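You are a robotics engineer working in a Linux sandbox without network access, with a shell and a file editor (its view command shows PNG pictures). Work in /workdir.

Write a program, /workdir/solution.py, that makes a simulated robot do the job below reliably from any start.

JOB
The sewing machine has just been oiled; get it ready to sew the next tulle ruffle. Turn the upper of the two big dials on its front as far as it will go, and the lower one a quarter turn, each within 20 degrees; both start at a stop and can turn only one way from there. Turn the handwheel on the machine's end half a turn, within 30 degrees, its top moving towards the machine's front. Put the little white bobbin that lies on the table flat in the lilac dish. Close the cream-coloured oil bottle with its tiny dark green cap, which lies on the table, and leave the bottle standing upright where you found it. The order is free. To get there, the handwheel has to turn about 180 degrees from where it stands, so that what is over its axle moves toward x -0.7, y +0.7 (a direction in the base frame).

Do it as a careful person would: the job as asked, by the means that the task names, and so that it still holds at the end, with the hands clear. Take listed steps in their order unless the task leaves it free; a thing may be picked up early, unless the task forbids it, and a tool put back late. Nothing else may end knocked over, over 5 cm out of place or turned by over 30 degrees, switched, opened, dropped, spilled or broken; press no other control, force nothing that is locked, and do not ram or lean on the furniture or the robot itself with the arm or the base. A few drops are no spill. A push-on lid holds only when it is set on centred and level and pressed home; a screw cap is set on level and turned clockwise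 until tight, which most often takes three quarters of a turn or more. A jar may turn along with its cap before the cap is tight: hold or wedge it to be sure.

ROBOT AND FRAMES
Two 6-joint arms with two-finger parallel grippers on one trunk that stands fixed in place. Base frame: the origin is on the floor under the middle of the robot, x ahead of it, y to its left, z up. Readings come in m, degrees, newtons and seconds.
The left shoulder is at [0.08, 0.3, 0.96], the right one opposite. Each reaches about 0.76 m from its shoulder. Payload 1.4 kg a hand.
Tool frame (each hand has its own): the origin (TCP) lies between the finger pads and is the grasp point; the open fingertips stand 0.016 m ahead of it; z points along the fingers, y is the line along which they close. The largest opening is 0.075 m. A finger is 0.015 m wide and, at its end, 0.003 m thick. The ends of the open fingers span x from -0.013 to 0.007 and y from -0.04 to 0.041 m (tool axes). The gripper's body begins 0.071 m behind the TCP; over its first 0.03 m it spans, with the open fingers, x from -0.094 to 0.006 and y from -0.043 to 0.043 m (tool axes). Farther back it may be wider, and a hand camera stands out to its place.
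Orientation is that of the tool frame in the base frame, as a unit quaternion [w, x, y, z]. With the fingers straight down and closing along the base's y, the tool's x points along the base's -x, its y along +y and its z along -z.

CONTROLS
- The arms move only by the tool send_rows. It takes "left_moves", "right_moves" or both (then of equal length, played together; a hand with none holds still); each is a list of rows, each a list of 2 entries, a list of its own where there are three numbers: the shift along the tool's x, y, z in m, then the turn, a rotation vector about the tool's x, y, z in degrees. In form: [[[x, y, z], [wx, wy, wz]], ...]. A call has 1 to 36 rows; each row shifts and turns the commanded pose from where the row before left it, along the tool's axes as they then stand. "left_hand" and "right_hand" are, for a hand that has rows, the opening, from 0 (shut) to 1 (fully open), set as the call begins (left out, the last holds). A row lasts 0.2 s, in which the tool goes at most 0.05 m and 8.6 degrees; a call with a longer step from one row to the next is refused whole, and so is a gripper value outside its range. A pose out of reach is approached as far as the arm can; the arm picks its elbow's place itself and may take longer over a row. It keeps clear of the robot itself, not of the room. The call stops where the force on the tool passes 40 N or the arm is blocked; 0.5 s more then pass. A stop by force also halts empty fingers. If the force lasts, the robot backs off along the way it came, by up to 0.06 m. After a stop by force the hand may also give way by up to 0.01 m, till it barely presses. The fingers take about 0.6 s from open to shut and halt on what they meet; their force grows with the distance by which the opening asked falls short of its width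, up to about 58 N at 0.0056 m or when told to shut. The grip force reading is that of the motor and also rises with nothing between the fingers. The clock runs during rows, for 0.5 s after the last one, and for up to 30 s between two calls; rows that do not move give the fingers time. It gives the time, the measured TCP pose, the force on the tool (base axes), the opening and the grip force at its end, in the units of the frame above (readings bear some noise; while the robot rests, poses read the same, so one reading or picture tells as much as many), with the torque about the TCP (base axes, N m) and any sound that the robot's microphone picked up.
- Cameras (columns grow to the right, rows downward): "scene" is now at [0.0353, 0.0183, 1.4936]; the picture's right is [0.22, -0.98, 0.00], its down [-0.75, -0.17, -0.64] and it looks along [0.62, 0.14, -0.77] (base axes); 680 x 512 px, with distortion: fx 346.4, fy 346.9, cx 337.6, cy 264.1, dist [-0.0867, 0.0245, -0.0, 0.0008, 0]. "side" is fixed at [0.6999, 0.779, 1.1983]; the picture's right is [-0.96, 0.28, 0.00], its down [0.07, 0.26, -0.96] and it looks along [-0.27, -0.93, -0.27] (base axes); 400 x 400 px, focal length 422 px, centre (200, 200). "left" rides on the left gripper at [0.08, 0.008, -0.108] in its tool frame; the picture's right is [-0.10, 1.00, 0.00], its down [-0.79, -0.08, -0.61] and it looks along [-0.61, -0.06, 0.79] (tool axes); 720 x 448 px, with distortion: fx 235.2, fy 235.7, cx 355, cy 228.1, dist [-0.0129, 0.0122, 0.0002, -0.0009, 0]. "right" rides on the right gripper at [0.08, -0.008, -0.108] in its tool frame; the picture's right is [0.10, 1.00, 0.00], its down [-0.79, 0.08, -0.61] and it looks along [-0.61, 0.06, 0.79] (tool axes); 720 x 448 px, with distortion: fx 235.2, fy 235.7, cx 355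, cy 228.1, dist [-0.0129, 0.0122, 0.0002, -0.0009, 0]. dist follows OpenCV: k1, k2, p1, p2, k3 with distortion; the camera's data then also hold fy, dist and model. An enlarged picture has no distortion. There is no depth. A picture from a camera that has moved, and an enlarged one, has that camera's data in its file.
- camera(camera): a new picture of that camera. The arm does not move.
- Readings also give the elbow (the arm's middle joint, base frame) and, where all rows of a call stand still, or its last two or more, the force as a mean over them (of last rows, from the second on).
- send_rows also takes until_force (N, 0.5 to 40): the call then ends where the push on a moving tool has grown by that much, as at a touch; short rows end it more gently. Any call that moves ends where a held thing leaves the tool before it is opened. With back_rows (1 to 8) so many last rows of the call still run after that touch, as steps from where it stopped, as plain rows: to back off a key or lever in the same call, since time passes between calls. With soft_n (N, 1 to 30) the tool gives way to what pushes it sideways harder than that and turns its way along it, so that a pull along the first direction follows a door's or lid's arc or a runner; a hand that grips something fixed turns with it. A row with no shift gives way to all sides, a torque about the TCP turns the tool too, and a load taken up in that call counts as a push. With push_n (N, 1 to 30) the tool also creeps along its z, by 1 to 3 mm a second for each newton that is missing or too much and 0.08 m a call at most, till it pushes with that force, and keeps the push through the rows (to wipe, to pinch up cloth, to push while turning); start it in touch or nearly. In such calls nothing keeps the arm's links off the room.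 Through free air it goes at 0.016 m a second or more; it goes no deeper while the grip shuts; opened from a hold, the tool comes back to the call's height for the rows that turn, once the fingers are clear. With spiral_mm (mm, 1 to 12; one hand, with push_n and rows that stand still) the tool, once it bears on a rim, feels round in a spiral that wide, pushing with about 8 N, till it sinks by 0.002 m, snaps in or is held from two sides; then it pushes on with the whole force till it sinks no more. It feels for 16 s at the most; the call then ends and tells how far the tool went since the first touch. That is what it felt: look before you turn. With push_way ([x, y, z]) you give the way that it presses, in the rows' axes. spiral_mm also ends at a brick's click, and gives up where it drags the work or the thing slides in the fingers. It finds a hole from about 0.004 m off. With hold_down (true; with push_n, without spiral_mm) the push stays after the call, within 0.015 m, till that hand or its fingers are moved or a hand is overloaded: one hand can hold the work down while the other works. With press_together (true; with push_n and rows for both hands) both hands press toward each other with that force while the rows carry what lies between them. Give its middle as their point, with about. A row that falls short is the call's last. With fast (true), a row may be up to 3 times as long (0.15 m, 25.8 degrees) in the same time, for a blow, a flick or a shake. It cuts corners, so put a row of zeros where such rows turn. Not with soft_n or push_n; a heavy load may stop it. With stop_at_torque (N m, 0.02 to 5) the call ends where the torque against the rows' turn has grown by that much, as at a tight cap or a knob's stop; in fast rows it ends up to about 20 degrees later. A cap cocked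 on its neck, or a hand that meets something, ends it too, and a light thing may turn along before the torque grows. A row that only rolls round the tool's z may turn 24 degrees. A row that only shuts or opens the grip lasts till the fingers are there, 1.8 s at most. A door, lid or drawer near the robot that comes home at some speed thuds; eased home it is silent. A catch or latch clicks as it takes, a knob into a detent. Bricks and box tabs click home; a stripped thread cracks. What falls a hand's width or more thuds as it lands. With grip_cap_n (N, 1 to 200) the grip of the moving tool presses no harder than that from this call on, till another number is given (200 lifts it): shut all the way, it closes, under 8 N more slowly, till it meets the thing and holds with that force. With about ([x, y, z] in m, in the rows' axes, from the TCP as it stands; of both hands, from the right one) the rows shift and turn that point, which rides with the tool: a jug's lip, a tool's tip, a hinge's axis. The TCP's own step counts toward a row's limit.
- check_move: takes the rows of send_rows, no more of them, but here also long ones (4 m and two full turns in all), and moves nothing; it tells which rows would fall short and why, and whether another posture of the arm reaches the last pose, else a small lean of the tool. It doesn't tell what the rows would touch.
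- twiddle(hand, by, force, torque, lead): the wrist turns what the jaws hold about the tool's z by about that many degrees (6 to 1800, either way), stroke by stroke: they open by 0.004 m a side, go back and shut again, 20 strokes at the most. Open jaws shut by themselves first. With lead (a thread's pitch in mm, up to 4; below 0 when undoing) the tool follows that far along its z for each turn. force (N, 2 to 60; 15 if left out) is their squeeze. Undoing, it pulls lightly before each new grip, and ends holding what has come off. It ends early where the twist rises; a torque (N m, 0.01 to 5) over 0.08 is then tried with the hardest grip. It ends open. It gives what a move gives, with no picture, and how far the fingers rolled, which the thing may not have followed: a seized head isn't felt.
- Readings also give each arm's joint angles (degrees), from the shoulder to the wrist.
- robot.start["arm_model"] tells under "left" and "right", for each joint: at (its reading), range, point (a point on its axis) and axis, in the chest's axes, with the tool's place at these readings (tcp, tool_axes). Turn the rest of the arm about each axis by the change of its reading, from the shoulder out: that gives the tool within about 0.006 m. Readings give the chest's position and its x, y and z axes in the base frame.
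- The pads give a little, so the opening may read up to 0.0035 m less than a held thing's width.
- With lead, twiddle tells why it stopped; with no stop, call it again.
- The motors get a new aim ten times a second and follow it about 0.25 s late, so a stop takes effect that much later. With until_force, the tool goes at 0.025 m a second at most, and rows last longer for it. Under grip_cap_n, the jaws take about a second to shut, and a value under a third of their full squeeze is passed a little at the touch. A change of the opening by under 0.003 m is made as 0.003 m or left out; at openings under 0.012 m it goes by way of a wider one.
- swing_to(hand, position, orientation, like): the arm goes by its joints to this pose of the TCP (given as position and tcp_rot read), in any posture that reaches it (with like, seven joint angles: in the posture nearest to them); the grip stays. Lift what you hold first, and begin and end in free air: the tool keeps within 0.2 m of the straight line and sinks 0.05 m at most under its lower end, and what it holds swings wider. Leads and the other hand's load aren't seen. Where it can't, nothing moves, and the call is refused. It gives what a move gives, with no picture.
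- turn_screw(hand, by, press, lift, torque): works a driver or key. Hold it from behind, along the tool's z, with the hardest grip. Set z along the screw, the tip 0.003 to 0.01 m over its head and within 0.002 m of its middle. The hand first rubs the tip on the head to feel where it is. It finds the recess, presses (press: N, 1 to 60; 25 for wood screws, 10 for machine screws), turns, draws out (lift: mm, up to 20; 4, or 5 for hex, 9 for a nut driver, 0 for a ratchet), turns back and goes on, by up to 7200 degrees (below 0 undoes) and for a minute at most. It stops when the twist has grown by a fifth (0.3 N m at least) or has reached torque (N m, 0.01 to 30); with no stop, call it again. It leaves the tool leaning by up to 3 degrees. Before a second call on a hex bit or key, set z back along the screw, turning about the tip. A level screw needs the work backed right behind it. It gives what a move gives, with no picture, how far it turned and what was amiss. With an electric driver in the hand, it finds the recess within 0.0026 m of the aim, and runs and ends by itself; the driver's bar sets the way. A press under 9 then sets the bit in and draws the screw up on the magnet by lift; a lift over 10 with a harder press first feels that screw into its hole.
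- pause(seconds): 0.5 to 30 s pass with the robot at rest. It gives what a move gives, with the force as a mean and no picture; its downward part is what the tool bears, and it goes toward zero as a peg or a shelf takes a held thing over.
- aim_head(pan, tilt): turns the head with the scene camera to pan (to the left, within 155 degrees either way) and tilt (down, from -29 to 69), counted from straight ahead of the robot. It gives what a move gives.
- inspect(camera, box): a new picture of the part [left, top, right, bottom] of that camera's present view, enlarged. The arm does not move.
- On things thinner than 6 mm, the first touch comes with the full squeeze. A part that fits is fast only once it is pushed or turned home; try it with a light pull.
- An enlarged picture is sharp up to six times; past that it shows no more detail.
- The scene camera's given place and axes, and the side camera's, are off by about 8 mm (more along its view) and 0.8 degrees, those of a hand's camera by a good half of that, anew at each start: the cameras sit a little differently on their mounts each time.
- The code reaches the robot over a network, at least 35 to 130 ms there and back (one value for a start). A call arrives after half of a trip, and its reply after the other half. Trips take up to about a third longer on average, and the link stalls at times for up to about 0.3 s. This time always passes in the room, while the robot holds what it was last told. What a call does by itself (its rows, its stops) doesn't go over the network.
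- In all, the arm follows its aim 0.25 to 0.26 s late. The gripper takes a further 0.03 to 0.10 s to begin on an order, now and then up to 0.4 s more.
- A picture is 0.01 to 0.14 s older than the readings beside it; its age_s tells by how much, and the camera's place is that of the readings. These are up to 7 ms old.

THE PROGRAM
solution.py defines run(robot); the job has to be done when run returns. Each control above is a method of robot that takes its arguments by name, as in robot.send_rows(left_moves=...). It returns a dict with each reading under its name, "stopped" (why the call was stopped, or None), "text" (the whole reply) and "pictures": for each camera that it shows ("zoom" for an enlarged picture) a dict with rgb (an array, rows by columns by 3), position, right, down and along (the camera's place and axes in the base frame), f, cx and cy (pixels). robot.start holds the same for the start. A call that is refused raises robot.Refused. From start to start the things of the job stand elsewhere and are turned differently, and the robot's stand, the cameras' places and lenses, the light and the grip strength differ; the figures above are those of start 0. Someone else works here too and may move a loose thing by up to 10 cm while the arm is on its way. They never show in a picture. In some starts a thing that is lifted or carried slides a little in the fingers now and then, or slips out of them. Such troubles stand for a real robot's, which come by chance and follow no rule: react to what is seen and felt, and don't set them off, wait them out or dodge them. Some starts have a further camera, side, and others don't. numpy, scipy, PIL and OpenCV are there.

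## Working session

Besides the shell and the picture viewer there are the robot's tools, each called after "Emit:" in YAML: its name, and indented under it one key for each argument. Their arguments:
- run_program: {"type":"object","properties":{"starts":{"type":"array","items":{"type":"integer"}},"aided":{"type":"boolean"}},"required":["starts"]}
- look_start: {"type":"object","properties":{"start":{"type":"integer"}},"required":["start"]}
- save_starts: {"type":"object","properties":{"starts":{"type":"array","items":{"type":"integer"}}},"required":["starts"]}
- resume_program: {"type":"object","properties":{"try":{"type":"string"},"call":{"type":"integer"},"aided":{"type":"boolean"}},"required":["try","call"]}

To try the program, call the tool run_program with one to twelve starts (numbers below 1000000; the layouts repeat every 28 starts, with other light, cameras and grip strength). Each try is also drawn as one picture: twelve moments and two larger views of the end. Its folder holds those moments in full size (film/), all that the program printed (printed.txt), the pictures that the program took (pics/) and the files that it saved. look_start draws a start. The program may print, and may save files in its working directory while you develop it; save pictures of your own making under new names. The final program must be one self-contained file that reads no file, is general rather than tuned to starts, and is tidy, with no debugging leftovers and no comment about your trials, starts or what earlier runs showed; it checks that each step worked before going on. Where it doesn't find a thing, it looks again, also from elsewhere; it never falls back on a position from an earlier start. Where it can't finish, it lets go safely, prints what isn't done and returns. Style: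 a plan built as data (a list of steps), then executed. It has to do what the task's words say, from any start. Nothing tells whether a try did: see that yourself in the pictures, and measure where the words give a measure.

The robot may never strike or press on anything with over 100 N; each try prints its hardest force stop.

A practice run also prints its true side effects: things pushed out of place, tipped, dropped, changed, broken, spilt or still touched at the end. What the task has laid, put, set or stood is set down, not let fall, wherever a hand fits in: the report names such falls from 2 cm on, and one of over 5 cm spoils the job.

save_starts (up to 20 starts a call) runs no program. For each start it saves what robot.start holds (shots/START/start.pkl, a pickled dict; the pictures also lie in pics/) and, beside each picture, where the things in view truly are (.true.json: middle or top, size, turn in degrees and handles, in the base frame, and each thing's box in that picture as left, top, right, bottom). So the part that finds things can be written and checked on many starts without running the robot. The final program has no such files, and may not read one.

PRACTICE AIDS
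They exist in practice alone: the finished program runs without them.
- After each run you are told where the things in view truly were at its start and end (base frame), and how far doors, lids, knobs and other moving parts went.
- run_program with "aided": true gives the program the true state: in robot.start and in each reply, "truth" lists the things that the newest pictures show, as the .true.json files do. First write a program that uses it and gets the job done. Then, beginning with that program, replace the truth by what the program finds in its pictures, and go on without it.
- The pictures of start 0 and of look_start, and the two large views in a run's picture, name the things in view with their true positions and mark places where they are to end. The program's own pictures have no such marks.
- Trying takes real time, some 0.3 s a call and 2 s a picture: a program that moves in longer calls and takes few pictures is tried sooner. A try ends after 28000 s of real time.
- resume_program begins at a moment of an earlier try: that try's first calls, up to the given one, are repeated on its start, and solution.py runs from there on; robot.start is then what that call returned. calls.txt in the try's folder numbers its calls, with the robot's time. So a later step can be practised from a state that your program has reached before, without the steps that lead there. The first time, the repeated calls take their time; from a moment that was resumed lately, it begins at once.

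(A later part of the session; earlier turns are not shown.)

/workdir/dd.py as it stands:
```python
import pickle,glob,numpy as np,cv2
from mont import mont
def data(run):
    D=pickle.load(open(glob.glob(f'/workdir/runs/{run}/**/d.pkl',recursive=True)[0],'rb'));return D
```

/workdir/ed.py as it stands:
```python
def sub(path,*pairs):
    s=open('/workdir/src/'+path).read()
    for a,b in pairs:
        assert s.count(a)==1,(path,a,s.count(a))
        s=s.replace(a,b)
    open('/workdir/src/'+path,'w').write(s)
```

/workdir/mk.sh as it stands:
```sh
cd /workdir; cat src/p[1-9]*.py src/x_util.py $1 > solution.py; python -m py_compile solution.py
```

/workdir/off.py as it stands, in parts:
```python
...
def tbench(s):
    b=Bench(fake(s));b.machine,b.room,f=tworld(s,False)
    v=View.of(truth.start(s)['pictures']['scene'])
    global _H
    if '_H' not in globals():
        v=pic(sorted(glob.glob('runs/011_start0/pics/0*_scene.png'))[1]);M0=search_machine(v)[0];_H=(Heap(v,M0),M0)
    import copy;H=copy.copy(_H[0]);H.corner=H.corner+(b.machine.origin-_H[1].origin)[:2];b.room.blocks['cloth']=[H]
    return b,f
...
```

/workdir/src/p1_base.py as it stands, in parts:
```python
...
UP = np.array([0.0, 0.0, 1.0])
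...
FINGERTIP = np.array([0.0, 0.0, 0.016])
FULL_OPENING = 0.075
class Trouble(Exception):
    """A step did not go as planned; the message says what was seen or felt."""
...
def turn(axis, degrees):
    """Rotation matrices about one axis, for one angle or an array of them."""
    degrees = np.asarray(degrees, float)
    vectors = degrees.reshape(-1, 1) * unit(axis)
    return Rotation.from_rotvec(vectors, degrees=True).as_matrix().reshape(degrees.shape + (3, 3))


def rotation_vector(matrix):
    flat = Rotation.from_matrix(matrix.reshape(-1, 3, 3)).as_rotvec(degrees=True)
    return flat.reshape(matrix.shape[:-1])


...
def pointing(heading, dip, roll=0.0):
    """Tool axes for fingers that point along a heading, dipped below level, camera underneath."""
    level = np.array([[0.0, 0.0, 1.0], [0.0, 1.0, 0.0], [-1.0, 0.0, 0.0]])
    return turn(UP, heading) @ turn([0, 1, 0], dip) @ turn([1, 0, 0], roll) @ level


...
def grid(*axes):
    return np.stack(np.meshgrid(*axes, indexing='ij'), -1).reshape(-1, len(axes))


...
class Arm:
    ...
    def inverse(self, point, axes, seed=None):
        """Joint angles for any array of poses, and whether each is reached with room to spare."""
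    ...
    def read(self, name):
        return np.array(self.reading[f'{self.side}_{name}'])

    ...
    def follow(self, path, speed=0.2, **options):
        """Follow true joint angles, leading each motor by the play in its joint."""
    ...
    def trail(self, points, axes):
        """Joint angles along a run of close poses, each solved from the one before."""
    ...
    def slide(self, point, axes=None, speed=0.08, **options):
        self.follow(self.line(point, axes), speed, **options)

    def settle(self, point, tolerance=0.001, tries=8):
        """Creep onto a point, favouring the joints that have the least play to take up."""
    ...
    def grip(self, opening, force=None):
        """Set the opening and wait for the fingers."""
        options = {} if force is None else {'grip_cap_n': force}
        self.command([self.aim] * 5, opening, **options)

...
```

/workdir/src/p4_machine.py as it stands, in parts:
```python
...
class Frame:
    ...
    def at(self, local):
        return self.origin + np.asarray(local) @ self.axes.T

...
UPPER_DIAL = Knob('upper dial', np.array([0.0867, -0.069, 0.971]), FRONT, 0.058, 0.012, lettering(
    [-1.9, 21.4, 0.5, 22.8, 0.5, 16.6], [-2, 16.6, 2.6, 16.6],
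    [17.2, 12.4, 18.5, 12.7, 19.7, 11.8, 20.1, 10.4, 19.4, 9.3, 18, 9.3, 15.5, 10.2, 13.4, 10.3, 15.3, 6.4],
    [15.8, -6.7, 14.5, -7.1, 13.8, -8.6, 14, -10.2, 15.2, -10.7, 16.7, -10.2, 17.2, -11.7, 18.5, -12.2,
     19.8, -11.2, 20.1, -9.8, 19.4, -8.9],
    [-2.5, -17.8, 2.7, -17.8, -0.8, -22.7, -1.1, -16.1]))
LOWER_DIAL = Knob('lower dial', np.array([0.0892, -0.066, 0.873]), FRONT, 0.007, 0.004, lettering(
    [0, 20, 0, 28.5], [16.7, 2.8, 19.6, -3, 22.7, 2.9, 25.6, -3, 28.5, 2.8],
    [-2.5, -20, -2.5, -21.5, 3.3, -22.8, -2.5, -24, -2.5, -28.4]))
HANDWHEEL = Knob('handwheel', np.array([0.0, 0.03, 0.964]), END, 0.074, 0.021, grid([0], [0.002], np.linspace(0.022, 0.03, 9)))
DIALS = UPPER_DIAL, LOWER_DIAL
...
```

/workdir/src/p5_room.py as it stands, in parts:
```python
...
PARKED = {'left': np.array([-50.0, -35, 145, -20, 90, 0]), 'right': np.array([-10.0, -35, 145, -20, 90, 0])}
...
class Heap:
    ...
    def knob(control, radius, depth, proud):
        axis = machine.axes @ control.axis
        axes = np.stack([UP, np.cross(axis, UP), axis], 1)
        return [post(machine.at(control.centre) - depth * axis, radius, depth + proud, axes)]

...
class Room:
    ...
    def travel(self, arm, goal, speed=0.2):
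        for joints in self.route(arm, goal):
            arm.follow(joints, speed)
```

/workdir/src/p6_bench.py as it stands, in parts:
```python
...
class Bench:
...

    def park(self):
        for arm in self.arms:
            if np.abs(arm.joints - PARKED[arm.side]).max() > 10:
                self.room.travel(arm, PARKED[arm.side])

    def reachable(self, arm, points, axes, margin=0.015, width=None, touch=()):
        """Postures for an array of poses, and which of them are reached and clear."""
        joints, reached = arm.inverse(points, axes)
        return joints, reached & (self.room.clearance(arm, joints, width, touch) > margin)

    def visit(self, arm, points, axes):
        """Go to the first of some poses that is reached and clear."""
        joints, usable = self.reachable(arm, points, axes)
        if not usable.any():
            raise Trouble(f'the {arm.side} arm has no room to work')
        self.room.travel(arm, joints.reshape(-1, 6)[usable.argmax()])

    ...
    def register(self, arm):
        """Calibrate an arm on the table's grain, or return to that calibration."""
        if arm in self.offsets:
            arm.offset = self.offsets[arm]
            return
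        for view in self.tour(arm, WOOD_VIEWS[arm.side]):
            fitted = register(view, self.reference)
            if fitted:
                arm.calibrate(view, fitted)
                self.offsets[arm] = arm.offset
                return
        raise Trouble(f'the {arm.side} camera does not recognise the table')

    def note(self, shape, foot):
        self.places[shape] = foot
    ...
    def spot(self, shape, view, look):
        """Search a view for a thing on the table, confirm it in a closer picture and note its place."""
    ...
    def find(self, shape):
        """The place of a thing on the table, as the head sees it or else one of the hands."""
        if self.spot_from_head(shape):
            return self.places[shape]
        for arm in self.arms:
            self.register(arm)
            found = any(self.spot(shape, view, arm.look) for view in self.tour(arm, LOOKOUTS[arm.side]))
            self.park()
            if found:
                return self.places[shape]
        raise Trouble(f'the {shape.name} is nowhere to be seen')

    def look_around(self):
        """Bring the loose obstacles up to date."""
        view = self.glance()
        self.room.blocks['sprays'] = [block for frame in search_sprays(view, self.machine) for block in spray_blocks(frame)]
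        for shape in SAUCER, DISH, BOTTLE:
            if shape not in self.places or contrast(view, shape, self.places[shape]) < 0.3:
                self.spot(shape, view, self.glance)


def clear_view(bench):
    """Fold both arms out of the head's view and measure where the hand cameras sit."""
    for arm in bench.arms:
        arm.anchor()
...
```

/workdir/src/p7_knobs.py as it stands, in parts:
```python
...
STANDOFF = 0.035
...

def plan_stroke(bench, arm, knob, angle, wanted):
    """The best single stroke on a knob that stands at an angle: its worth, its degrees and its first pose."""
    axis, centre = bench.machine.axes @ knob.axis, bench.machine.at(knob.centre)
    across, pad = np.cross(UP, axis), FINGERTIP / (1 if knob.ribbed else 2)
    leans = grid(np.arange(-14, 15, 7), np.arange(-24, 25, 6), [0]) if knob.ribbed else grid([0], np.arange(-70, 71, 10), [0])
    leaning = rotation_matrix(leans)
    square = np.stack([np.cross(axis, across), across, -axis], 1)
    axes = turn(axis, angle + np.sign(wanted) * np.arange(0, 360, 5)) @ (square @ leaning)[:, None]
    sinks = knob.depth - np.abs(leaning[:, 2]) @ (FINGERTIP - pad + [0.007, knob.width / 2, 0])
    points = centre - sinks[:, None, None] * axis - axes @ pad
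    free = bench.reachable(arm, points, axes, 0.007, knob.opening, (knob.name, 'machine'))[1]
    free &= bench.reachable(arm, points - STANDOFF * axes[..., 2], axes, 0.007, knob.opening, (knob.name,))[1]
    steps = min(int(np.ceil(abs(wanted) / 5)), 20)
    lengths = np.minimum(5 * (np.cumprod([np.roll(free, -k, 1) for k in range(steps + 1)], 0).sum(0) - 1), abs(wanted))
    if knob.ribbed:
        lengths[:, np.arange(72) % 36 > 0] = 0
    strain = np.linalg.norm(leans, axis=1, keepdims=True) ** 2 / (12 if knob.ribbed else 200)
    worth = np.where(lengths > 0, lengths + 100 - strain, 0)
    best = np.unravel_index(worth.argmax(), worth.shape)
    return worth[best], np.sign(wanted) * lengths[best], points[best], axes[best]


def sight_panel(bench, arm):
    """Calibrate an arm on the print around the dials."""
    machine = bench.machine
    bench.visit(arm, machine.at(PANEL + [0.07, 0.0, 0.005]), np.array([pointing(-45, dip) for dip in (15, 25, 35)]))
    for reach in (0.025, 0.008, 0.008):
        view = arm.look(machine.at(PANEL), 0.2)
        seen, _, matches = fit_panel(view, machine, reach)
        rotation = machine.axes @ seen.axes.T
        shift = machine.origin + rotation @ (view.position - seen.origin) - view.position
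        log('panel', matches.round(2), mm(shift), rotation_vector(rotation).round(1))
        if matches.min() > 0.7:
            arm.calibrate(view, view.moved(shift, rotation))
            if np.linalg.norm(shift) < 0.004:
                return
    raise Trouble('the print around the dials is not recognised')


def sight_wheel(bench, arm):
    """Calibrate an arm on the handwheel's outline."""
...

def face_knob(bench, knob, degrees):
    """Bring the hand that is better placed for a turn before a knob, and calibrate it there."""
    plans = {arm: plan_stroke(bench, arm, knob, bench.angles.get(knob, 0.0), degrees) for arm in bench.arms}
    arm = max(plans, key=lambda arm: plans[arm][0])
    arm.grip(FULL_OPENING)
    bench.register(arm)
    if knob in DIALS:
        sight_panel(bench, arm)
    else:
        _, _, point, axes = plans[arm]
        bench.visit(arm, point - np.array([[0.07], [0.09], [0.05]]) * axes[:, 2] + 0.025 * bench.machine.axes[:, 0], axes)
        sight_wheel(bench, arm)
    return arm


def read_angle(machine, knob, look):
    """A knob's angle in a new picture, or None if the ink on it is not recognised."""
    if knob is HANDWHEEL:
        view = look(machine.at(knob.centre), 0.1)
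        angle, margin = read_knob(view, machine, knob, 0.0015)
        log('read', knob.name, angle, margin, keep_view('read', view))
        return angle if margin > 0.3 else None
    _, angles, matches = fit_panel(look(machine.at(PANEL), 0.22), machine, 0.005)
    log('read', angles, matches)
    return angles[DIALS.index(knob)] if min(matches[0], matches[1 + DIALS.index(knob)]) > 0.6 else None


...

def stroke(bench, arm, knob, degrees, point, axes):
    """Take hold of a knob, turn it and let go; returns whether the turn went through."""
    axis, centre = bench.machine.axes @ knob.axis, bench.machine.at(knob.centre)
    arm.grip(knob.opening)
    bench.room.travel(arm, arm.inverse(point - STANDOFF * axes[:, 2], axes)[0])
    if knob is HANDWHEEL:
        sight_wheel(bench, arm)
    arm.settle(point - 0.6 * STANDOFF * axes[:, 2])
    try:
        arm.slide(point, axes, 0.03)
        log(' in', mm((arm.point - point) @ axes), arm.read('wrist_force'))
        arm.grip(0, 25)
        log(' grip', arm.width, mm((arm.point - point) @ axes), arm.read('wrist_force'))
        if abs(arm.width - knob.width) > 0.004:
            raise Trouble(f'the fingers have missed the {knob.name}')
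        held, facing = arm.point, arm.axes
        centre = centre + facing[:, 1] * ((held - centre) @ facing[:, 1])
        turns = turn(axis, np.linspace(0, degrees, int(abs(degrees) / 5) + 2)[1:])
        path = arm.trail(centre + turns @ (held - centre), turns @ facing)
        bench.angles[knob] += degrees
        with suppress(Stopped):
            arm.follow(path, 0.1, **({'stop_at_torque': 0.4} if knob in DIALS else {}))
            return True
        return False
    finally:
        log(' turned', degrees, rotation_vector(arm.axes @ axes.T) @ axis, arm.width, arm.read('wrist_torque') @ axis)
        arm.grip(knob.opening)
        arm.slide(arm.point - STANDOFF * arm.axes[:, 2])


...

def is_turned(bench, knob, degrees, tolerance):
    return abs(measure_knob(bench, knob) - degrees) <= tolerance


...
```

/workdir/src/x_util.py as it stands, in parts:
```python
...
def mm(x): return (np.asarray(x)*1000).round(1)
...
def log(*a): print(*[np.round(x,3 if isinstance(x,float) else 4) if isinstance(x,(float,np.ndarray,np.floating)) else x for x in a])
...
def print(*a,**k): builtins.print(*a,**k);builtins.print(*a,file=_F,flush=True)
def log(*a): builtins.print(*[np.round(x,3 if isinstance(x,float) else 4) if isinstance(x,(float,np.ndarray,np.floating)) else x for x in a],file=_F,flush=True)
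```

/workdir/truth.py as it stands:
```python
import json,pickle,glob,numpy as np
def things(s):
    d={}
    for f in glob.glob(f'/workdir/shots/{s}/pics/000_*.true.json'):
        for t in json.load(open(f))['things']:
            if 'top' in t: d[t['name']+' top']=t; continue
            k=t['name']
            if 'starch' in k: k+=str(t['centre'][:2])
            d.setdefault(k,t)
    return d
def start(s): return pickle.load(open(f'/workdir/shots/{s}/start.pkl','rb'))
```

```bash
cd /workdir; python - <<'E'
s=open('src/p7_knobs.py').read()
a=s.index('def plan_stroke');b=s.index('def sight_panel')
s=s[:a]+'''def grasps(machine, knob, cant, lean, spin):
    """Tool poses on a knob, canted towards one finger, leaning about the line between both and spun about its axle."""
    axis = machine.axes @ knob.axis
    square, pad = np.stack([UP, np.cross(UP, axis), -axis], 1), FINGERTIP / (1 if knob.ribbed else 2)
    tilted = turn([1, 0, 0], cant) @ turn([0, 1, 0], lean)
    axes = turn(axis, spin) @ square @ tilted
    sinks = knob.depth - np.abs(tilted[..., 2, :]) @ (FINGERTIP - pad + [0.007, knob.width / 2, 0])
    return machine.at(knob.centre) - sinks[..., None] * axis - axes @ pad, axes


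def plan_stroke(bench, arm, knob, wanted):
    """The best single stroke towards a wanted turn: its worth, its degrees and the tool's poses along it.

    A rim can be taken anywhere and from the side. A rib is taken nearly square on, but lets the lean drift.
    """
    if knob.ribbed:
        options = grid([0, -4, 4, -8, 8, -11, 11], np.arange(-25, 26, 5), [0, -0.25, 0.25, -0.5, 0.5], [0, 180])
    else:
        options = grid([0], np.arange(-70, 71, 10), [0], np.arange(0, 360, 5))
    cant, lean, drift, first = options.T[..., None]
    turns = np.arange(0, min(abs(wanted), 100) + 5, 5)
    leans = np.clip(lean + drift * turns, lean.min(), lean.max())
    angle, way = bench.angles.get(knob, 0.0), np.sign(wanted)
    settings = np.stack(np.broadcast_arrays(cant, 5 * np.round(leans / 5), angle + (first + way * turns) % 360), -1)
    distinct, index = np.unique(settings.reshape(-1, 3), axis=0, return_inverse=True)
    points, axes = grasps(bench.machine, knob, *distinct.T)
    free = bench.reachable(arm, points, axes, 0.007, knob.opening, (knob.name, 'machine'))[1]
    free &= bench.reachable(arm, points - STANDOFF * axes[..., 2], axes, 0.007, knob.opening, (knob.name,))[1]
    lengths = np.minimum(5 * np.cumprod(free[index.reshape(leans.shape)], 1).sum(1) - 5, abs(wanted))
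    strains = options[:, :3] ** 2 @ [0.4, 0.025 if knob.ribbed else 0.005, 40]
    worths = np.where(lengths > 0, lengths + 100 - strains, 0)
    best = worths.argmax()
    path = np.linspace(0, lengths[best], len(turns))
    return worths[best], way * lengths[best], grasps(
        bench.machine, knob, cant[best], np.interp(path, turns, leans[best]), angle + first[best] + way * path)


'''+s[b:]
a=s.index('def face_knob');b=s.index('def read_angle')
s=s[:a]+'''def face_knob(bench, knob, degrees):
    """Bring a hand that can turn a knob before it, and calibrate it there."""
    for arm in sorted(bench.arms, key=lambda arm: -plan_stroke(bench, arm, knob, degrees)[0]):
        try:
            arm.grip(FULL_OPENING)
            bench.register(arm)
            if knob in DIALS:
                sight_panel(bench, arm)
            else:
                axes = np.array([pointing(heading, dip) for heading in (15, 0, 30, -15, -30) for dip in (20, 35)])
                bench.visit(arm, bench.machine.at(knob.centre) - np.array([[[0.09]], [[0.12]]]) * axes[..., 2], axes)
                sight_wheel(bench, arm)
            if plan_stroke(bench, arm, knob, degrees)[0]:
                return arm
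        except Trouble as trouble:
            print(f'{knob.name}: {trouble}')
        bench.park()
    raise Trouble(f'no hand can take the {knob.name}')


'''+s[b:]
a=s.index('def stroke');b=s.index('def is_turned')
s=s[:a]+'''def stroke(bench, arm, knob, degrees, points, axes):
    """Take hold of a knob, turn it through some poses and let go; returns whether the turn went through."""
    point, facing = points[0], axes[0]
    arm.grip(knob.opening)
    bench.room.travel(arm, arm.inverse(point - STANDOFF * facing[:, 2], facing)[0])
    if knob is HANDWHEEL:
        sight_wheel(bench, arm)
    arm.settle(point - 0.6 * STANDOFF * facing[:, 2], 0.0015, 5)
    try:
        arm.slide(point, facing, 0.03)
        log(' in', mm((arm.point - point) @ facing), arm.read('wrist_force'))
        arm.grip(0, 25)
        log(' grip', arm.width, mm((arm.point - point) @ facing), arm.read('wrist_force'))
        if abs(arm.width - knob.width) > 0.004:
            raise Trouble(f'the fingers have missed the {knob.name}')
        path = arm.trail(points + arm.point - point, arm.axes @ facing.T @ axes)
        bench.angles[knob] += degrees
        with suppress(Stopped):
            arm.follow(path, 0.1, **({'stop_at_torque': 0.4} if knob in DIALS else {}))
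            return True
        return False
    finally:
        log(' turned', degrees, rotation_vector(arm.axes @ facing.T) @ bench.machine.axes @ knob.axis, arm.width, mm((arm.point - points[-1]) @ arm.axes), arm.read('wrist_force'))
        arm.grip(knob.opening)
        arm.slide(arm.point - STANDOFF * arm.axes[:, 2])


def turn_knob(bench, knob, degrees, tolerance=6):
    """Turn a knob, stroke by stroke, till it stands at some degrees from where it was found."""
    goal = bench.first_angles[knob] + degrees
    arm = face_knob(bench, knob, goal - bench.angles[knob])
    while abs(goal - bench.angles[knob]) > tolerance / 2:
        worth, part, poses = plan_stroke(bench, arm, knob, goal - bench.angles[knob])
        log(knob.name, arm.side, worth, part, (bench.machine.axes @ knob.axis) @ poses[1][0], (bench.machine.axes @ knob.axis) @ poses[1][-1])
        if not worth:
            raise Trouble(f'the {arm.side} hand cannot take the {knob.name} as it stands')
        if not stroke(bench, arm, knob, part, *poses):
            return


'''+s[b:]
open('src/p7_knobs.py','w').write(s)
E
cat > t43.py <<'E'
exec(open('off.py').read())
seen=set()
for s in range(28):
    b,f=tbench(s);key=tuple(b.machine.origin.round(3))
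    if key in seen: continue
    seen.add(key);out=[]
    for knob,goal in((UPPER_DIAL,194),(LOWER_DIAL,90),(HANDWHEEL,180)):
        b.angles[knob]=0;t=time.time();W=[plan_stroke(b,a,knob,goal)[0] for a in b.arms];arm=b.arms[np.argmax(W)];o=f'{arm.side[0]}{np.round(W)} {time.time()-t:.1f}s:'
        while goal-b.angles[knob]>3 and len(o)<90:
            w,d,(P,R)=plan_stroke(b,arm,knob,goal-b.angles[knob]);ax=b.machine.axes@knob.axis
            o+=' %d(%d,%d>%d)'%(d,np.degrees(np.arcsin(ax@R[0][:,1])).round(),np.degrees(np.arcsin(ax@R[0][:,0])).round(),np.degrees(np.arcsin(ax@R[-1][:,0])).round());b.angles[knob]+=d
            if not w or knob is HANDWHEEL: break
        out.append(o)
    axes = np.array([pointing(heading, dip) for heading in (15, 0, 30, -15, -30) for dip in (20, 35)])
    v=[''.join(str(int(x)) for x in b.reachable(a,b.machine.at(HANDWHEEL.centre) - np.array([[[0.09]], [[0.12]]]) * axes[..., 2], axes)[1].ravel()) for a in b.arms]
    print(s,np.array(key[:2]),' | '.join(out),v,flush=True)
E
python t43.py
```

```text
0 [ 0.779 -0.001] l[200.   0.] 0.8s: 100(0,0>0) 94(0,0>0) | l[156.   0.] 2.1s: 90(8,15>-7) | r[118. 122.] 0.7s: 35(0,-50>-50) ['00100010100010001010', '10101000001010100000']
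1 [0.638 0.14 ] l[200.   0.] 0.6s: 100(0,0>0) 94(0,0>0) | l[178.   0.] 2.0s: 90(0,20>-2) | l[162. 112.] 0.9s: 75(0,50>50) ['11111111101111111111', '11101100001110110000']
5 [0.673 0.034] l[200. 122.] 0.8s: 100(0,0>0) 94(0,0>0) | l[178.   0.] 2.1s: 90(4,15>15) | l[158. 138.] 0.8s: 70(0,-50>-50) ['10110011101011001111', '11111110001111111000']
7 [0.638 0.069] l[200. 118.] 0.8s: 100(0,0>0) 94(0,0>0) | l[178.   0.] 2.1s: 90(4,15>15) | l[162. 132.] 0.7s: 75(0,50>50) ['11111011101111101111', '11111110001111111000']
26 [0.602 0.034] l[200. 137.] 0.8s: 100(0,0>0) 94(0,0>0) | l[178.   0.] 2.1s: 90(4,15>15) | r[158. 178.] 0.8s: 90(0,50>50) ['11111011101111001111', '11111111001111111100']
```

```bash
cd /workdir; sed -n '/^carry bobbin/,/^carry cap/p' runs/024_start59/log.txt | cut -c1-150; sed -n '/^carry cap/,$p' runs/024_start57/log.txt | grep -v push| cut -c1-150
```

```text
carry bobbin right 90 0.022 [-0.0872 -0.9962 -0.    ] [0.   0.   0.07]
  fit bobbin [-1.5  6.   1.7] 0.88 17_bobbin
  fit bobbin [-2.2  2.4 -1.6] 0.882 18_bobbin
 low [-3.9 -1.1 -1.4]
 settled [-0.4 -0.9  0.1] [-2.4 -2.9 -0.5]
  fit bobbin [ 1.2 -1.4 -0.6] 0.848 19_bobbin
lay the bobbin in the dish: the dish is out of sight or out of reach
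spot dish [0.38   0.1395 0.75  ] 0.922 0.782 20_dish
seated bobbin [-14.9  13.5   0. ] 0.192 21_bobbin
spot dish [0.3799 0.1395 0.75  ] 0.93 0.788 22_dish
spot bobbin [0.3252 0.006  0.75  ] 0.669 0.81 23_bobbin
carry bobbin left 90 0.018 [ 0.5    0.866 -0.   ] [0.   0.   0.07]
  fit bobbin [-4.7  0.  -0.1] 0.566 24_bobbin
  fit bobbin [ 0.4 -0.3 -0.9] 0.576 25_bobbin
 low [-0.4 -0.1  0.4]
 settled [ 0.4  0.1 -0.4] [ 3.9 -2.   0.2]
  fit bobbin [0.7 0.1 0.3] 0.699 26_bobbin
  fit dish [-2.4  3.3  0.6] 0.71 27_dish
 held [-1.   0.  17.4] [ 0.1 -1.2 17.8] 0.02 0.547 28_bobbin
  fit dish [-0.3 -0.  -0.2] 0.695 29_dish
 over [ 0.5 -0.   0.1] 
 held [ 0.1 -1.2 17.8] [ 0.1 -1.2 17.7] 0.02 0.528 30_bobbin
  fit dish [-0.2 -0.7 -0.4] 0.605 31_dish
 down [-0.3  1.2  2.2] [-0.1  0.2  1.8] 
spot dish [0.3799 0.1395 0.75  ] 0.925 0.783 32_dish
seated bobbin [-1.3  2.4  0. ] 0.679 33_bobbin
spot oil bottle [ 0.3993 -0.0336  0.75  ] 0.907 0.767 34_oil_bottle
seated cap [-5.2  3.5  0. ] 0.217 35_cap
spot oil bottle [ 0.3993 -0.0336  0.75  ] 0.902 0.778 36_oil_bottle
spot cap [ 0.6731 -0.0933  0.75  ] 0.753 0.661 37_cap
carry cap right 45 0.006 [-0.6645  0.2418 -0.7071] [-0.0465  0.0169  0.0495]
carry cap left 60 0.01 [-0.6124  0.6124 -0.5   ] [-0.0247  0.0247  0.0606]
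  fit cap [2.9 1.  5.2] 0.699 27_cap
  fit cap [0.9 0.5 0.1] 0.601 28_cap
 low [-0.1  0.1  2.2]
 settled [-0.1 -0.1 -1. ] [-1.   0.3  1.4]
  fit cap [0.5 0.9 0.7] 0.629 29_cap
  fit oil bottle [-0.6  2.8  5.5] 0.762 30_oil_bottle
 held [ 4.1  0.  19.4] [ 5.   1.7 23.8] 0.009 0.354 31_cap
  fit oil bottle [ 1.6  1.3 -0.3] 0.727 32_oil_bottle
 over [ 0.4  0.7 -0.1] 
 held [ 5.   1.7 23.8] [ 5.   1.2 25.6] 0.009 0.508 33_cap
  fit oil bottle [-0.8  0.2 -0.5] 0.791 34_oil_bottle
 down [ 0.4 -0.4  0.6] [0.5 0.6 2.1] 
press left 90 0.024 [-0.9848 -0.1736 -0.    ]
  fit cap [-3.9  3.1  9.4] 0.797 35_cap
  fit cap [1.1 1.3 0.1] 0.802 36_cap
 low [-0.4  1.3 -0.2]
 settled [ 0.4 -1.3  0.2] [ 5.7 -4.7  1.3]
  fit cap [ 0.4  0.2 -0.3] 0.766 37_cap
  fit oil bottle [0.5 0.4 1.1] 0.756 38_oil_bottle
 lift [ 1.5 -1.  -0.3] [0.4088 0.0806 0.7603] 
  fit oil bottle [-3.7  1.2 -2.1] 0.768 39_oil_bottle
 lift [-0.8  0.1  8.1] [0.4047 0.0814 0.7616] 
 back [-1.3  0.1 -5.2]
spot oil bottle [0.4106 0.0793 0.75  ] 0.796 0.759 40_oil_bottle
seated cap [-0.9 -0.9  0. ] 0.816 41_cap
press left 90 0.024 [-0.9848 -0.1736 -0.    ]
  fit cap [-3.   1.8  8.1] 0.794 42_cap
  fit cap [1.1 0.8 0. ] 0.781 43_cap
 low [-0.9  0.2  1.3]
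 settled [-0.2  0.3 -1. ] [ 3.6 -2.   0.3]
  fit cap [ 0.4  0.4 -0.2] 0.73 44_cap
  fit oil bottle [-2.5  0.3  1.2] 0.725 45_oil_bottle
 lift [-0.6 -0.2 -0.2] [0.4066 0.0827 0.7591] 
  fit oil bottle [-1.6  0.   7.4] 0.737 46_oil_bottle
 lift [ 0.4  0.1 10.5] [0.4075 0.0824 0.7698] 
 back [-0.5  0.8 -0.8]
spot oil bottle [0.4108 0.079  0.75  ] 0.8 0.757 47_oil_bottle
seated cap [-0.9 -0.9  0. ] 0.812 48_cap
read [180.  87.] [0.9576 0.8696 0.9825]
read [180.  87.] [0.9661 0.8986 0.9825]
read handwheel 182.0 0.952 49_read
spot dish [0.2648 0.2086 0.75  ] 0.72 0.822 50_dish
seated bobbin [-2.2  0.3  0. ] 0.822 51_bobbin
spot oil bottle [0.4107 0.079  0.75  ] 0.789 0.763 52_oil_bottle
seated cap [-0.9 -0.9  0. ] 0.814 53_cap
```

```bash
cd /workdir; python - <<'E'
from ed import sub
sub('p6_bench.py',('''    def park(self):
        for arm in self.arms:
            if np.abs(arm.joints - PARKED[arm.side]).max() > 10:
                self.room.travel(arm, PARKED[arm.side])
''','''    def park(self):
        """Fold the arms away, and return them to their calibration on the table."""
        for arm in self.arms:
            if np.abs(arm.joints - PARKED[arm.side]).max() > 10:
                self.room.travel(arm, PARKED[arm.side])
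            arm.offset = self.offsets.get(arm, np.zeros(6))
'''),('''        """Calibrate an arm on the table's grain, or return to that calibration."""
        if arm in self.offsets:
            arm.offset = self.offsets[arm]
            return
''','''        """Calibrate an arm on the table's grain."""
'''),('''                self.offsets[arm] = arm.offset
                return
        raise Trouble(f'the {arm.side} camera does not recognise the table')
''','''                self.offsets[arm] = arm.offset
                break
        log('register', arm.side, self.offsets.get(arm))
        self.park()
'''),('''            self.register(arm)
            found''','''            found'''),
('''        """Bring the loose obstacles up to date."""''','''        """Bring the loose obstacles up to date, and calibrate any arm that still needs it."""'''),
('''                self.spot(shape, view, self.glance)

''','''                self.spot(shape, view, self.glance)
        for arm in self.arms:
            if arm not in self.offsets:
                self.register(arm)

'''))
sub('p7_knobs.py',('''            bench.register(arm)
''',''))
s=open('src/p8_things.py').read().replace('    bench.register(arm)\n','');open('src/p8_things.py','w').write(s)
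sub('p9_plan.py',('''            bench.park()
            if step.is_done(bench, *step.arguments):
                return True
            if attempt < attempts:
                bench.look_around()
''','''            bench.park()
            bench.look_around()
            if step.is_done(bench, *step.arguments):
                return True
            if attempt < attempts:
'''))
E
sh mk.sh /dev/null
cat > lg.sh <<'E'
# lg.sh run-glob : compact log
for d in runs/$1; do echo == $d; grep -v -e "^spot" -e "^seated" -e "^  fit" -e "^ push" -e "^mount" -e "^machine" -e "^SOUND.*click" -e "^read \[" -e "^ low" -e "^ over" $d/log.txt | cut -c1-${2:-130}; done
E
```

```text
(no output)
```

Emit:
run_program:
  starts: [84,86,87,60]

```text
start 84: the program ran to its end; ended at 596 s after 338 calls; force stops 0; side effects: none; picture: runs/025_start84/film.png
truly, at the start (base frame, m): stitch length dial middle [0.772, 0.103, 0.971], turned to 0.0 degrees (shut 0.0, open 180.0); stitch pattern dial middle [0.77, 0.101, 0.873], turned to 0.0 degrees (shut 0.0, open 180.0); handwheel middle [0.769, -0.012, 0.964], turned to 0.0 degrees (shut 0.0, open 360.0); wound bobbin middle [0.441, 0.151, 0.756], turned -2.0 degrees; lilac dish top [0.396, 0.071, 0.754], turned -142.0 degrees; machine oil bottle middle [0.493, -0.135, 0.818], turned 40.0 degrees; starch spray bottle middle [0.627, -0.172, 0.865], turned 173.0 degrees; lilac dish middle [0.396, 0.071, 0.761], turned -142.0 degrees; starch spray trigger middle [0.63, -0.15, 0.94], turned to -0.0 degrees (shut 0.0, open 22.0); gathered tulle ruffle middle [0.681, 0.338, 0.78], its own corners [[0.586, 0.308, 0.751], [0.715, 0.427, 0.786], [0.722, 0.435, 0.812], [0.605, 0.328, 0.816]], 44% lying open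; starch spray bottle middle [0.709, -0.169, 0.865], turned 177.0 degrees; sewing machine plug middle [0.272, 0.06, 0.668], turned -45.0 degrees; starch spray trigger middle [0.71, -0.148, 0.94], turned to -0.0 degrees (shut 0.0, open 22.0); oil bottle cap middle [0.665, -0.085, 0.757], turned -135.0 degrees; flowered saucer middle [0.639, 0.029, 0.764], turned -135.0 degrees; power switch middle [0.746, 0.027, 0.861], turned to 14.0 degrees (shut -14.0, open 14.0)
truly, at the end (base frame, m): stitch length dial middle [0.772, 0.103, 0.971], turned to 0.0 degrees (shut 0.0, open 180.0); stitch pattern dial middle [0.77, 0.101, 0.873], turned to 0.0 degrees (shut 0.0, open 180.0); handwheel middle [0.769, -0.012, 0.964], turned to 202.3 degrees (shut 0.0, open 360.0); wound bobbin middle [0.396, 0.07, 0.76], turned -12.0 degrees; lilac dish top [0.396, 0.071, 0.754], turned -142.0 degrees; machine oil bottle middle [0.491, -0.137, 0.818], turned 40.0 degrees; oil bottle cap middle [0.491, -0.137, 0.883], turned -92.0 degrees; starch spray trigger middle [0.63, -0.15, 0.94], turned to -0.0 degrees (shut 0.0, open 22.0); starch spray bottle middle [0.627, -0.172, 0.865], turned 173.0 degrees; starch spray trigger middle [0.71, -0.148, 0.94], turned to -0.0 degrees (shut 0.0, open 22.0); starch spray bottle middle [0.709, -0.169, 0.865], turned 177.0 degrees; tulle roll middle [0.615, -0.742, 1.22], turned -135.0 degrees
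truly, parts that move: stitch length dial turns from 0 (shut) to 180 (open) degrees: 0 at the start, 0 to 0 on the way, 0 at the end; stitch pattern dial turns from 0 (shut) to 180 (open) degrees: 0 at the start, 0 to 0 on the way, 0 at the end; handwheel turns from 0 (shut) to 360 (open) degrees: 0 at the start, -0.2 to 202.3 on the way, 202.3 at the end; starch spray trigger turns from 0 (shut) to 22 (open) degrees: -0 at the start, -0 to -0 on the way, -0 at the end; starch spray trigger turns from 0 (shut) to 22 (open) degrees: -0 at the start, -0 to -0 on the way, -0 at the end; power switch turns from -14 (shut) to 14 (open) degrees: 14 at the start, 14 to 14 on the way, 14 at the end; bobbin winder slides from 0 (shut) to 8 (open) mm: 0 at the start, 0 to 0 on the way, 0 at the end; winder shaft turns from 0 (shut) to 360 (open) degrees: -0 at the start, -0 to -0 on the way, 0 at the end
upper dial: the print around the dials is not recognised
upper dial: the right arm has no room to work
turn the upper dial as far as it will go: no hand can take the upper dial
upper dial: the print around the dials is not recognised
upper dial: the right arm has no room to work
turn the upper dial as far as it will go: no hand can take the upper dial
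upper dial: the print around the dials is not recognised
upper dial: the right arm has no room to work
turn the upper dial as far as it will go: no hand can take the upper dial
upper dial: the print around the dials is not recognised
upper dial: the right arm has no room to work
turn the upper dial as far as it will go: no hand can take the upper dial
lower dial: the print around the dials is not recognised
lower dial: the right arm has no room to work
turn the lower dial a quarter turn: no hand can take the lower dial
lower dial: the print around the dials is not recognised
lower dial: the right arm has no room to work
turn the lower dial a quarter turn: no hand can take the lower dial
lower dial: the print around the dials is not recognised
lower dial: the right arm has no room to work
turn the lower dial a quarter turn: no hand can take the lower dial
lower dial: the print around the dials is not recognised
lower dial: the right arm has no room to work
turn the lower dial a quarter turn: no hand can take the lower dial
upper dial: the print around the dials is not recognised
upper dial: the right arm has no room to work
turn the upper dial as far as it will go: no hand can take the upper dial
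upper dial: the print around the dials is not recognised
upper dial: the right arm has no room to work
turn the upper dial as far as it will go: no hand can take the upper dial
lower dial: the print around the dials is not recognised
lower dial: the right arm has no room to work
turn the lower dial a quarter turn: no hand can take the lower dial
lower dial: the print around the dials is not recognised
lower dial: the right arm has no room to work
turn the lower dial a quarter turn: no hand can take the lower dial
Not done: turn the upper dial as far as it will go.
Not done: turn the lower dial a quarter turn.

start 86: the program ran to its end; ended at 453 s after 255 calls; force stops 0; side effects: none; picture: runs/025_start86/film.png
truly, at the start (base frame, m): stitch length dial middle [0.772, 0.103, 0.971], turned to 0.0 degrees (shut 0.0, open 180.0); stitch pattern dial middle [0.77, 0.101, 0.873], turned to 0.0 degrees (shut 0.0, open 180.0); handwheel middle [0.769, -0.012, 0.964], turned to 0.0 degrees (shut 0.0, open 360.0); wound bobbin middle [0.337, 0.033, 0.756], turned -56.0 degrees; lilac dish top [0.459, 0.156, 0.754], turned 53.0 degrees; machine oil bottle middle [0.4, -0.037, 0.818], turned -63.0 degrees; lilac dish middle [0.459, 0.156, 0.761], turned 53.0 degrees; starch spray bottle middle [0.627, -0.172, 0.865], turned 173.0 degrees; starch spray trigger middle [0.63, -0.15, 0.94], turned to -0.0 degrees (shut 0.0, open 22.0); gathered tulle ruffle middle [0.681, 0.338, 0.78], its own corners [[0.586, 0.308, 0.751], [0.715, 0.427, 0.786], [0.722, 0.435, 0.812], [0.605, 0.328, 0.816]], 44% lying open; starch spray bottle middle [0.709, -0.169, 0.865], turned 177.0 degrees; sewing machine plug middle [0.272, 0.06, 0.668], turned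 -45.0 degrees; starch spray trigger middle [0.71, -0.148, 0.94], turned to -0.0 degrees (shut 0.0, open 22.0); oil bottle cap middle [0.665, -0.085, 0.757], turned -135.0 degrees; flowered saucer middle [0.639, 0.029, 0.764], turned -135.0 degrees; power switch middle [0.746, 0.027, 0.861], turned to 14.0 degrees (shut -14.0, open 14.0)
truly, at the end (base frame, m): stitch length dial middle [0.772, 0.103, 0.971], turned to 179.9 degrees (shut 0.0, open 180.0); stitch pattern dial middle [0.77, 0.101, 0.873], turned to 90.1 degrees (shut 0.0, open 180.0); handwheel middle [0.769, -0.012, 0.964], turned to 181.5 degrees (shut 0.0, open 360.0); wound bobbin middle [0.457, 0.158, 0.76], turned -112.0 degrees; lilac dish top [0.459, 0.156, 0.754], turned 53.0 degrees; machine oil bottle middle [0.395, -0.037, 0.818], turned -63.0 degrees; starch spray trigger middle [0.63, -0.15, 0.94], turned to -0.0 degrees (shut 0.0, open 22.0); starch spray bottle middle [0.627, -0.172, 0.865], turned 173.0 degrees; oil bottle cap middle [0.395, -0.037, 0.883], turned -85.0 degrees; starch spray trigger middle [0.71, -0.148, 0.94], turned to -0.0 degrees (shut 0.0, open 22.0); starch spray bottle middle [0.709, -0.169, 0.865], turned 177.0 degrees
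truly, parts that move: stitch length dial turns from 0 (shut) to 180 (open) degrees: 0 at the start, 0 to 179.9 on the way, 179.9 at the end; stitch pattern dial turns from 0 (shut) to 180 (open) degrees: 0 at the start, 0 to 90.3 on the way, 90.1 at the end; handwheel turns from 0 (shut) to 360 (open) degrees: 0 at the start, -0.4 to 181.5 on the way, 181.5 at the end; starch spray trigger turns from 0 (shut) to 22 (open) degrees: -0 at the start, -0 to -0 on the way, -0 at the end; starch spray trigger turns from 0 (shut) to 22 (open) degrees: -0 at the start, -0 to -0 on the way, -0 at the end; power switch turns from -14 (shut) to 14 (open) degrees: 14 at the start, 14 to 14 on the way, 14 at the end; starch spray trigger turns from 0 (shut) to 22 (open) degrees: -0 at the start, -0 to -0 on the way, -0 at the end; bobbin winder slides from 0 (shut) to 8 (open) mm: 0 at the start, 0 to 0 on the way, 0 at the end

start 87: the program ran to its end; ended at 527 s after 294 calls; force stops 4, the hardest at 40 N; side effects: none; picture: runs/025_start87/film.png
truly, at the start (base frame, m): stitch length dial middle [0.772, 0.103, 0.971], turned to 0.0 degrees (shut 0.0, open 180.0); stitch pattern dial middle [0.77, 0.101, 0.873], turned to 0.0 degrees (shut 0.0, open 180.0); handwheel middle [0.769, -0.012, 0.964], turned to 0.0 degrees (shut 0.0, open 360.0); wound bobbin middle [0.322, 0.012, 0.756], turned -113.0 degrees; lilac dish top [0.374, 0.144, 0.754], turned 171.0 degrees; machine oil bottle middle [0.395, -0.03, 0.818], turned -123.0 degrees; lilac dish middle [0.374, 0.144, 0.761], turned 171.0 degrees; starch spray bottle middle [0.627, -0.172, 0.865], turned 173.0 degrees; starch spray trigger middle [0.63, -0.15, 0.94], turned to -0.0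 degrees (shut 0.0, open 22.0); gathered tulle ruffle middle [0.681, 0.338, 0.78], its own corners [[0.586, 0.308, 0.751], [0.715, 0.427, 0.786], [0.722, 0.435, 0.812], [0.605, 0.328, 0.816]], 44% lying open; starch spray bottle middle [0.709, -0.169, 0.865], turned 177.0 degrees; starch spray trigger middle [0.71, -0.148, 0.94], turned to -0.0 degrees (shut 0.0, open 22.0); sewing machine plug middle [0.272, 0.06, 0.668], turned -45.0 degrees; oil bottle cap middle [0.665, -0.085, 0.757], turned -135.0 degrees; flowered saucer middle [0.639, 0.029, 0.764], turned -135.0 degrees; power switch middle [0.746, 0.027, 0.861], turned to 14.0 degrees (shut -14.0, open 14.0)
truly, at the end (base frame, m): stitch length dial middle [0.78, 0.092, 0.971], turned to 179.9 degrees (shut 0.0, open 180.0); stitch pattern dial middle [0.777, 0.091, 0.873], turned to 90.0 degrees (shut 0.0, open 180.0); handwheel middle [0.782, -0.023, 0.964], turned to -5.8 degrees (shut 0.0, open 360.0); wound bobbin middle [0.373, 0.144, 0.76], turned -18.0 degrees; lilac dish top [0.373, 0.143, 0.754], turned 171.0 degrees; machine oil bottle middle [0.395, -0.03, 0.818], turned -123.0 degrees; starch spray trigger middle [0.617, -0.146, 0.94], turned to -0.0 degrees (shut 0.0, open 22.0); starch spray bottle middle [0.619, -0.167, 0.865], turned -174.0 degrees; starch spray trigger middle [0.726, -0.141, 0.94], turned to -0.0 degrees (shut 0.0, open 22.0); starch spray bottle middle [0.718, -0.161, 0.865], turned 156.0 degrees
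truly, parts that move: stitch length dial turns from 0 (shut) to 180 (open) degrees: 0 at the start, 0 to 179.9 on the way, 179.9 at the end; stitch pattern dial turns from 0 (shut) to 180 (open) degrees: 0 at the start, 0 to 90 on the way, 90 at the end; handwheel turns from 0 (shut) to 360 (open) degrees: 0 at the start, -6.7 to 0.1 on the way, -5.8 at the end; starch spray trigger turns from 0 (shut) to 22 (open) degrees: -0 at the start, -0 to -0 on the way, -0 at the end; starch spray trigger turns from 0 (shut) to 22 (open) degrees: -0 at the start, -0 to -0 on the way, -0 at the end; power switch turns from -14 (shut) to 14 (open) degrees: 14 at the start, 14 to 14 on the way, 14 at the end; bobbin winder slides from 0 (shut) to 8 (open) mm: 0 at the start, 0 to 0 on the way, 0 at the end; winder shaft turns from 0 (shut) to 360 (open) degrees: -0 at the start, -0 to -0 on the way, 0 at the end
turn the handwheel half a turn: the right arm was stopped (stopped in row 20 (right hand): the force on the tool passed its limit at 40 N (the readings are from after the stop); the commanded pose is now the measured one)
turn the handwheel half a turn: the right arm was stopped (stopped in row 19 (right hand): the force on the tool passed its limit at 40 N (the readings are from after the stop); the commanded pose is now the measured one)
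turn the handwheel half a turn: the right arm was stopped (stopped in row 17 (right hand): the force on the tool passed its limit at 40 N (the readings are from after the stop); the commanded pose is now the measured one)
turn the handwheel half a turn: the right arm was stopped (stopped in row 19 (right hand): the force on the tool passed its limit at 40 N (the readings are from after the stop); the commanded pose is now the measured one)
close the oil bottle: no hand has room to take the cap
close the oil bottle: no hand has room to take the cap
close the oil bottle: no hand has room to take the cap
close the oil bottle: no hand has room to take the cap
turn the handwheel half a turn: the handwheel cannot be read
turn the handwheel half a turn: the handwheel cannot be read
turn the handwheel half a turn: the handwheel cannot be read
close the oil bottle: no hand has room to take the cap
close the oil bottle: no hand has room to take the cap
Not done: turn the handwheel half a turn.
Not done: close the oil bottle.

start 60: the program ran to its end; ended at 669 s after 341 calls; force stops 1, the hardest at 40 N; side effects: none; picture: runs/025_start60/film.png
truly, at the start (base frame, m): stitch length dial middle [0.772, 0.103, 0.971], turned to 0.0 degrees (shut 0.0, open 180.0); stitch pattern dial middle [0.77, 0.101, 0.873], turned to 0.0 degrees (shut 0.0, open 180.0); handwheel middle [0.769, -0.012, 0.964], turned to 0.0 degrees (shut 0.0, open 360.0); wound bobbin middle [0.353, 0.117, 0.756], turned 98.0 degrees; lilac dish top [0.466, 0.125, 0.754], turned 2.0 degrees; machine oil bottle middle [0.455, -0.016, 0.818], turned -106.0 degrees; lilac dish middle [0.466, 0.125, 0.761], turned 2.0 degrees; starch spray bottle middle [0.627, -0.172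, 0.865], turned 173.0 degrees; starch spray trigger middle [0.63, -0.15, 0.94], turned to -0.0 degrees (shut 0.0, open 22.0); gathered tulle ruffle middle [0.681, 0.338, 0.78], its own corners [[0.586, 0.308, 0.751], [0.715, 0.427, 0.786], [0.722, 0.435, 0.812], [0.605, 0.328, 0.816]], 44% lying open; starch spray bottle middle [0.709, -0.169, 0.865], turned 177.0 degrees; starch spray trigger middle [0.71, -0.148, 0.94], turned to -0.0 degrees (shut 0.0, open 22.0); sewing machine plug middle [0.272, 0.06, 0.668], turned -45.0 degrees; oil bottle cap middle [0.665, -0.085, 0.757], turned -135.0 degrees; flowered saucer middle [0.639, 0.029, 0.764], turned -135.0 degrees; power switch middle [0.746, 0.027, 0.861], turned to 14.0 degrees (shut -14.0, open 14.0)
truly, at the end (base frame, m): stitch length dial middle [0.772, 0.103, 0.971], turned to 179.7 degrees (shut 0.0, open 180.0); stitch pattern dial middle [0.77, 0.101, 0.873], turned to 33.1 degrees (shut 0.0, open 180.0); handwheel middle [0.769, -0.012, 0.964], turned to 183.3 degrees (shut 0.0, open 360.0); wound bobbin middle [0.465, 0.127, 0.76], turned 103.0 degrees; lilac dish top [0.466, 0.125, 0.754], turned 2.0 degrees; machine oil bottle middle [0.453, -0.018, 0.818], turned -108.0 degrees; starch spray trigger middle [0.63, -0.15, 0.94], turned to -0.0 degrees (shut 0.0, open 22.0); starch spray bottle middle [0.627, -0.172, 0.865], turned 173.0 degrees; starch spray trigger middle [0.71, -0.148, 0.94], turned to -0.0 degrees (shut 0.0, open 22.0); oil bottle cap middle [0.453, -0.018, 0.883], turned -95.0 degrees; starch spray bottle middle [0.709, -0.169, 0.865], turned 177.0 degrees; tulle roll middle [0.615, -0.742, 1.22], turned -135.0 degrees
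truly, parts that move: stitch length dial turns from 0 (shut) to 180 (open) degrees: 0 at the start, 0 to 179.7 on the way, 179.7 at the end; stitch pattern dial turns from 0 (shut) to 180 (open) degrees: 0 at the start, 0 to 33.3 on the way, 33.1 at the end; handwheel turns from 0 (shut) to 360 (open) degrees: 0 at the start, -0.1 to 183.3 on the way, 183.3 at the end; starch spray trigger turns from 0 (shut) to 22 (open) degrees: -0 at the start, -0 to -0 on the way, -0 at the end; starch spray trigger turns from 0 (shut) to 22 (open) degrees: -0 at the start, -0 to -0 on the way, -0 at the end; power switch turns from -14 (shut) to 14 (open) degrees: 14 at the start, 14 to 14 on the way, 14 at the end; bobbin winder slides from 0 (shut) to 8 (open) mm: 0 at the start, 0 to 0 on the way, 0 at the end; speed slider slides from 22 (shut) to 44 (open) mm: 22 at the start, 22 to 22 on the way, 22 at the end
turn the lower dial a quarter turn: the fingers have missed the lower dial
turn the lower dial a quarter turn: the fingers have missed the lower dial
turn the lower dial a quarter turn: the fingers have missed the lower dial
turn the lower dial a quarter turn: the fingers have missed the lower dial
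Not done: turn the lower dial a quarter turn.
```

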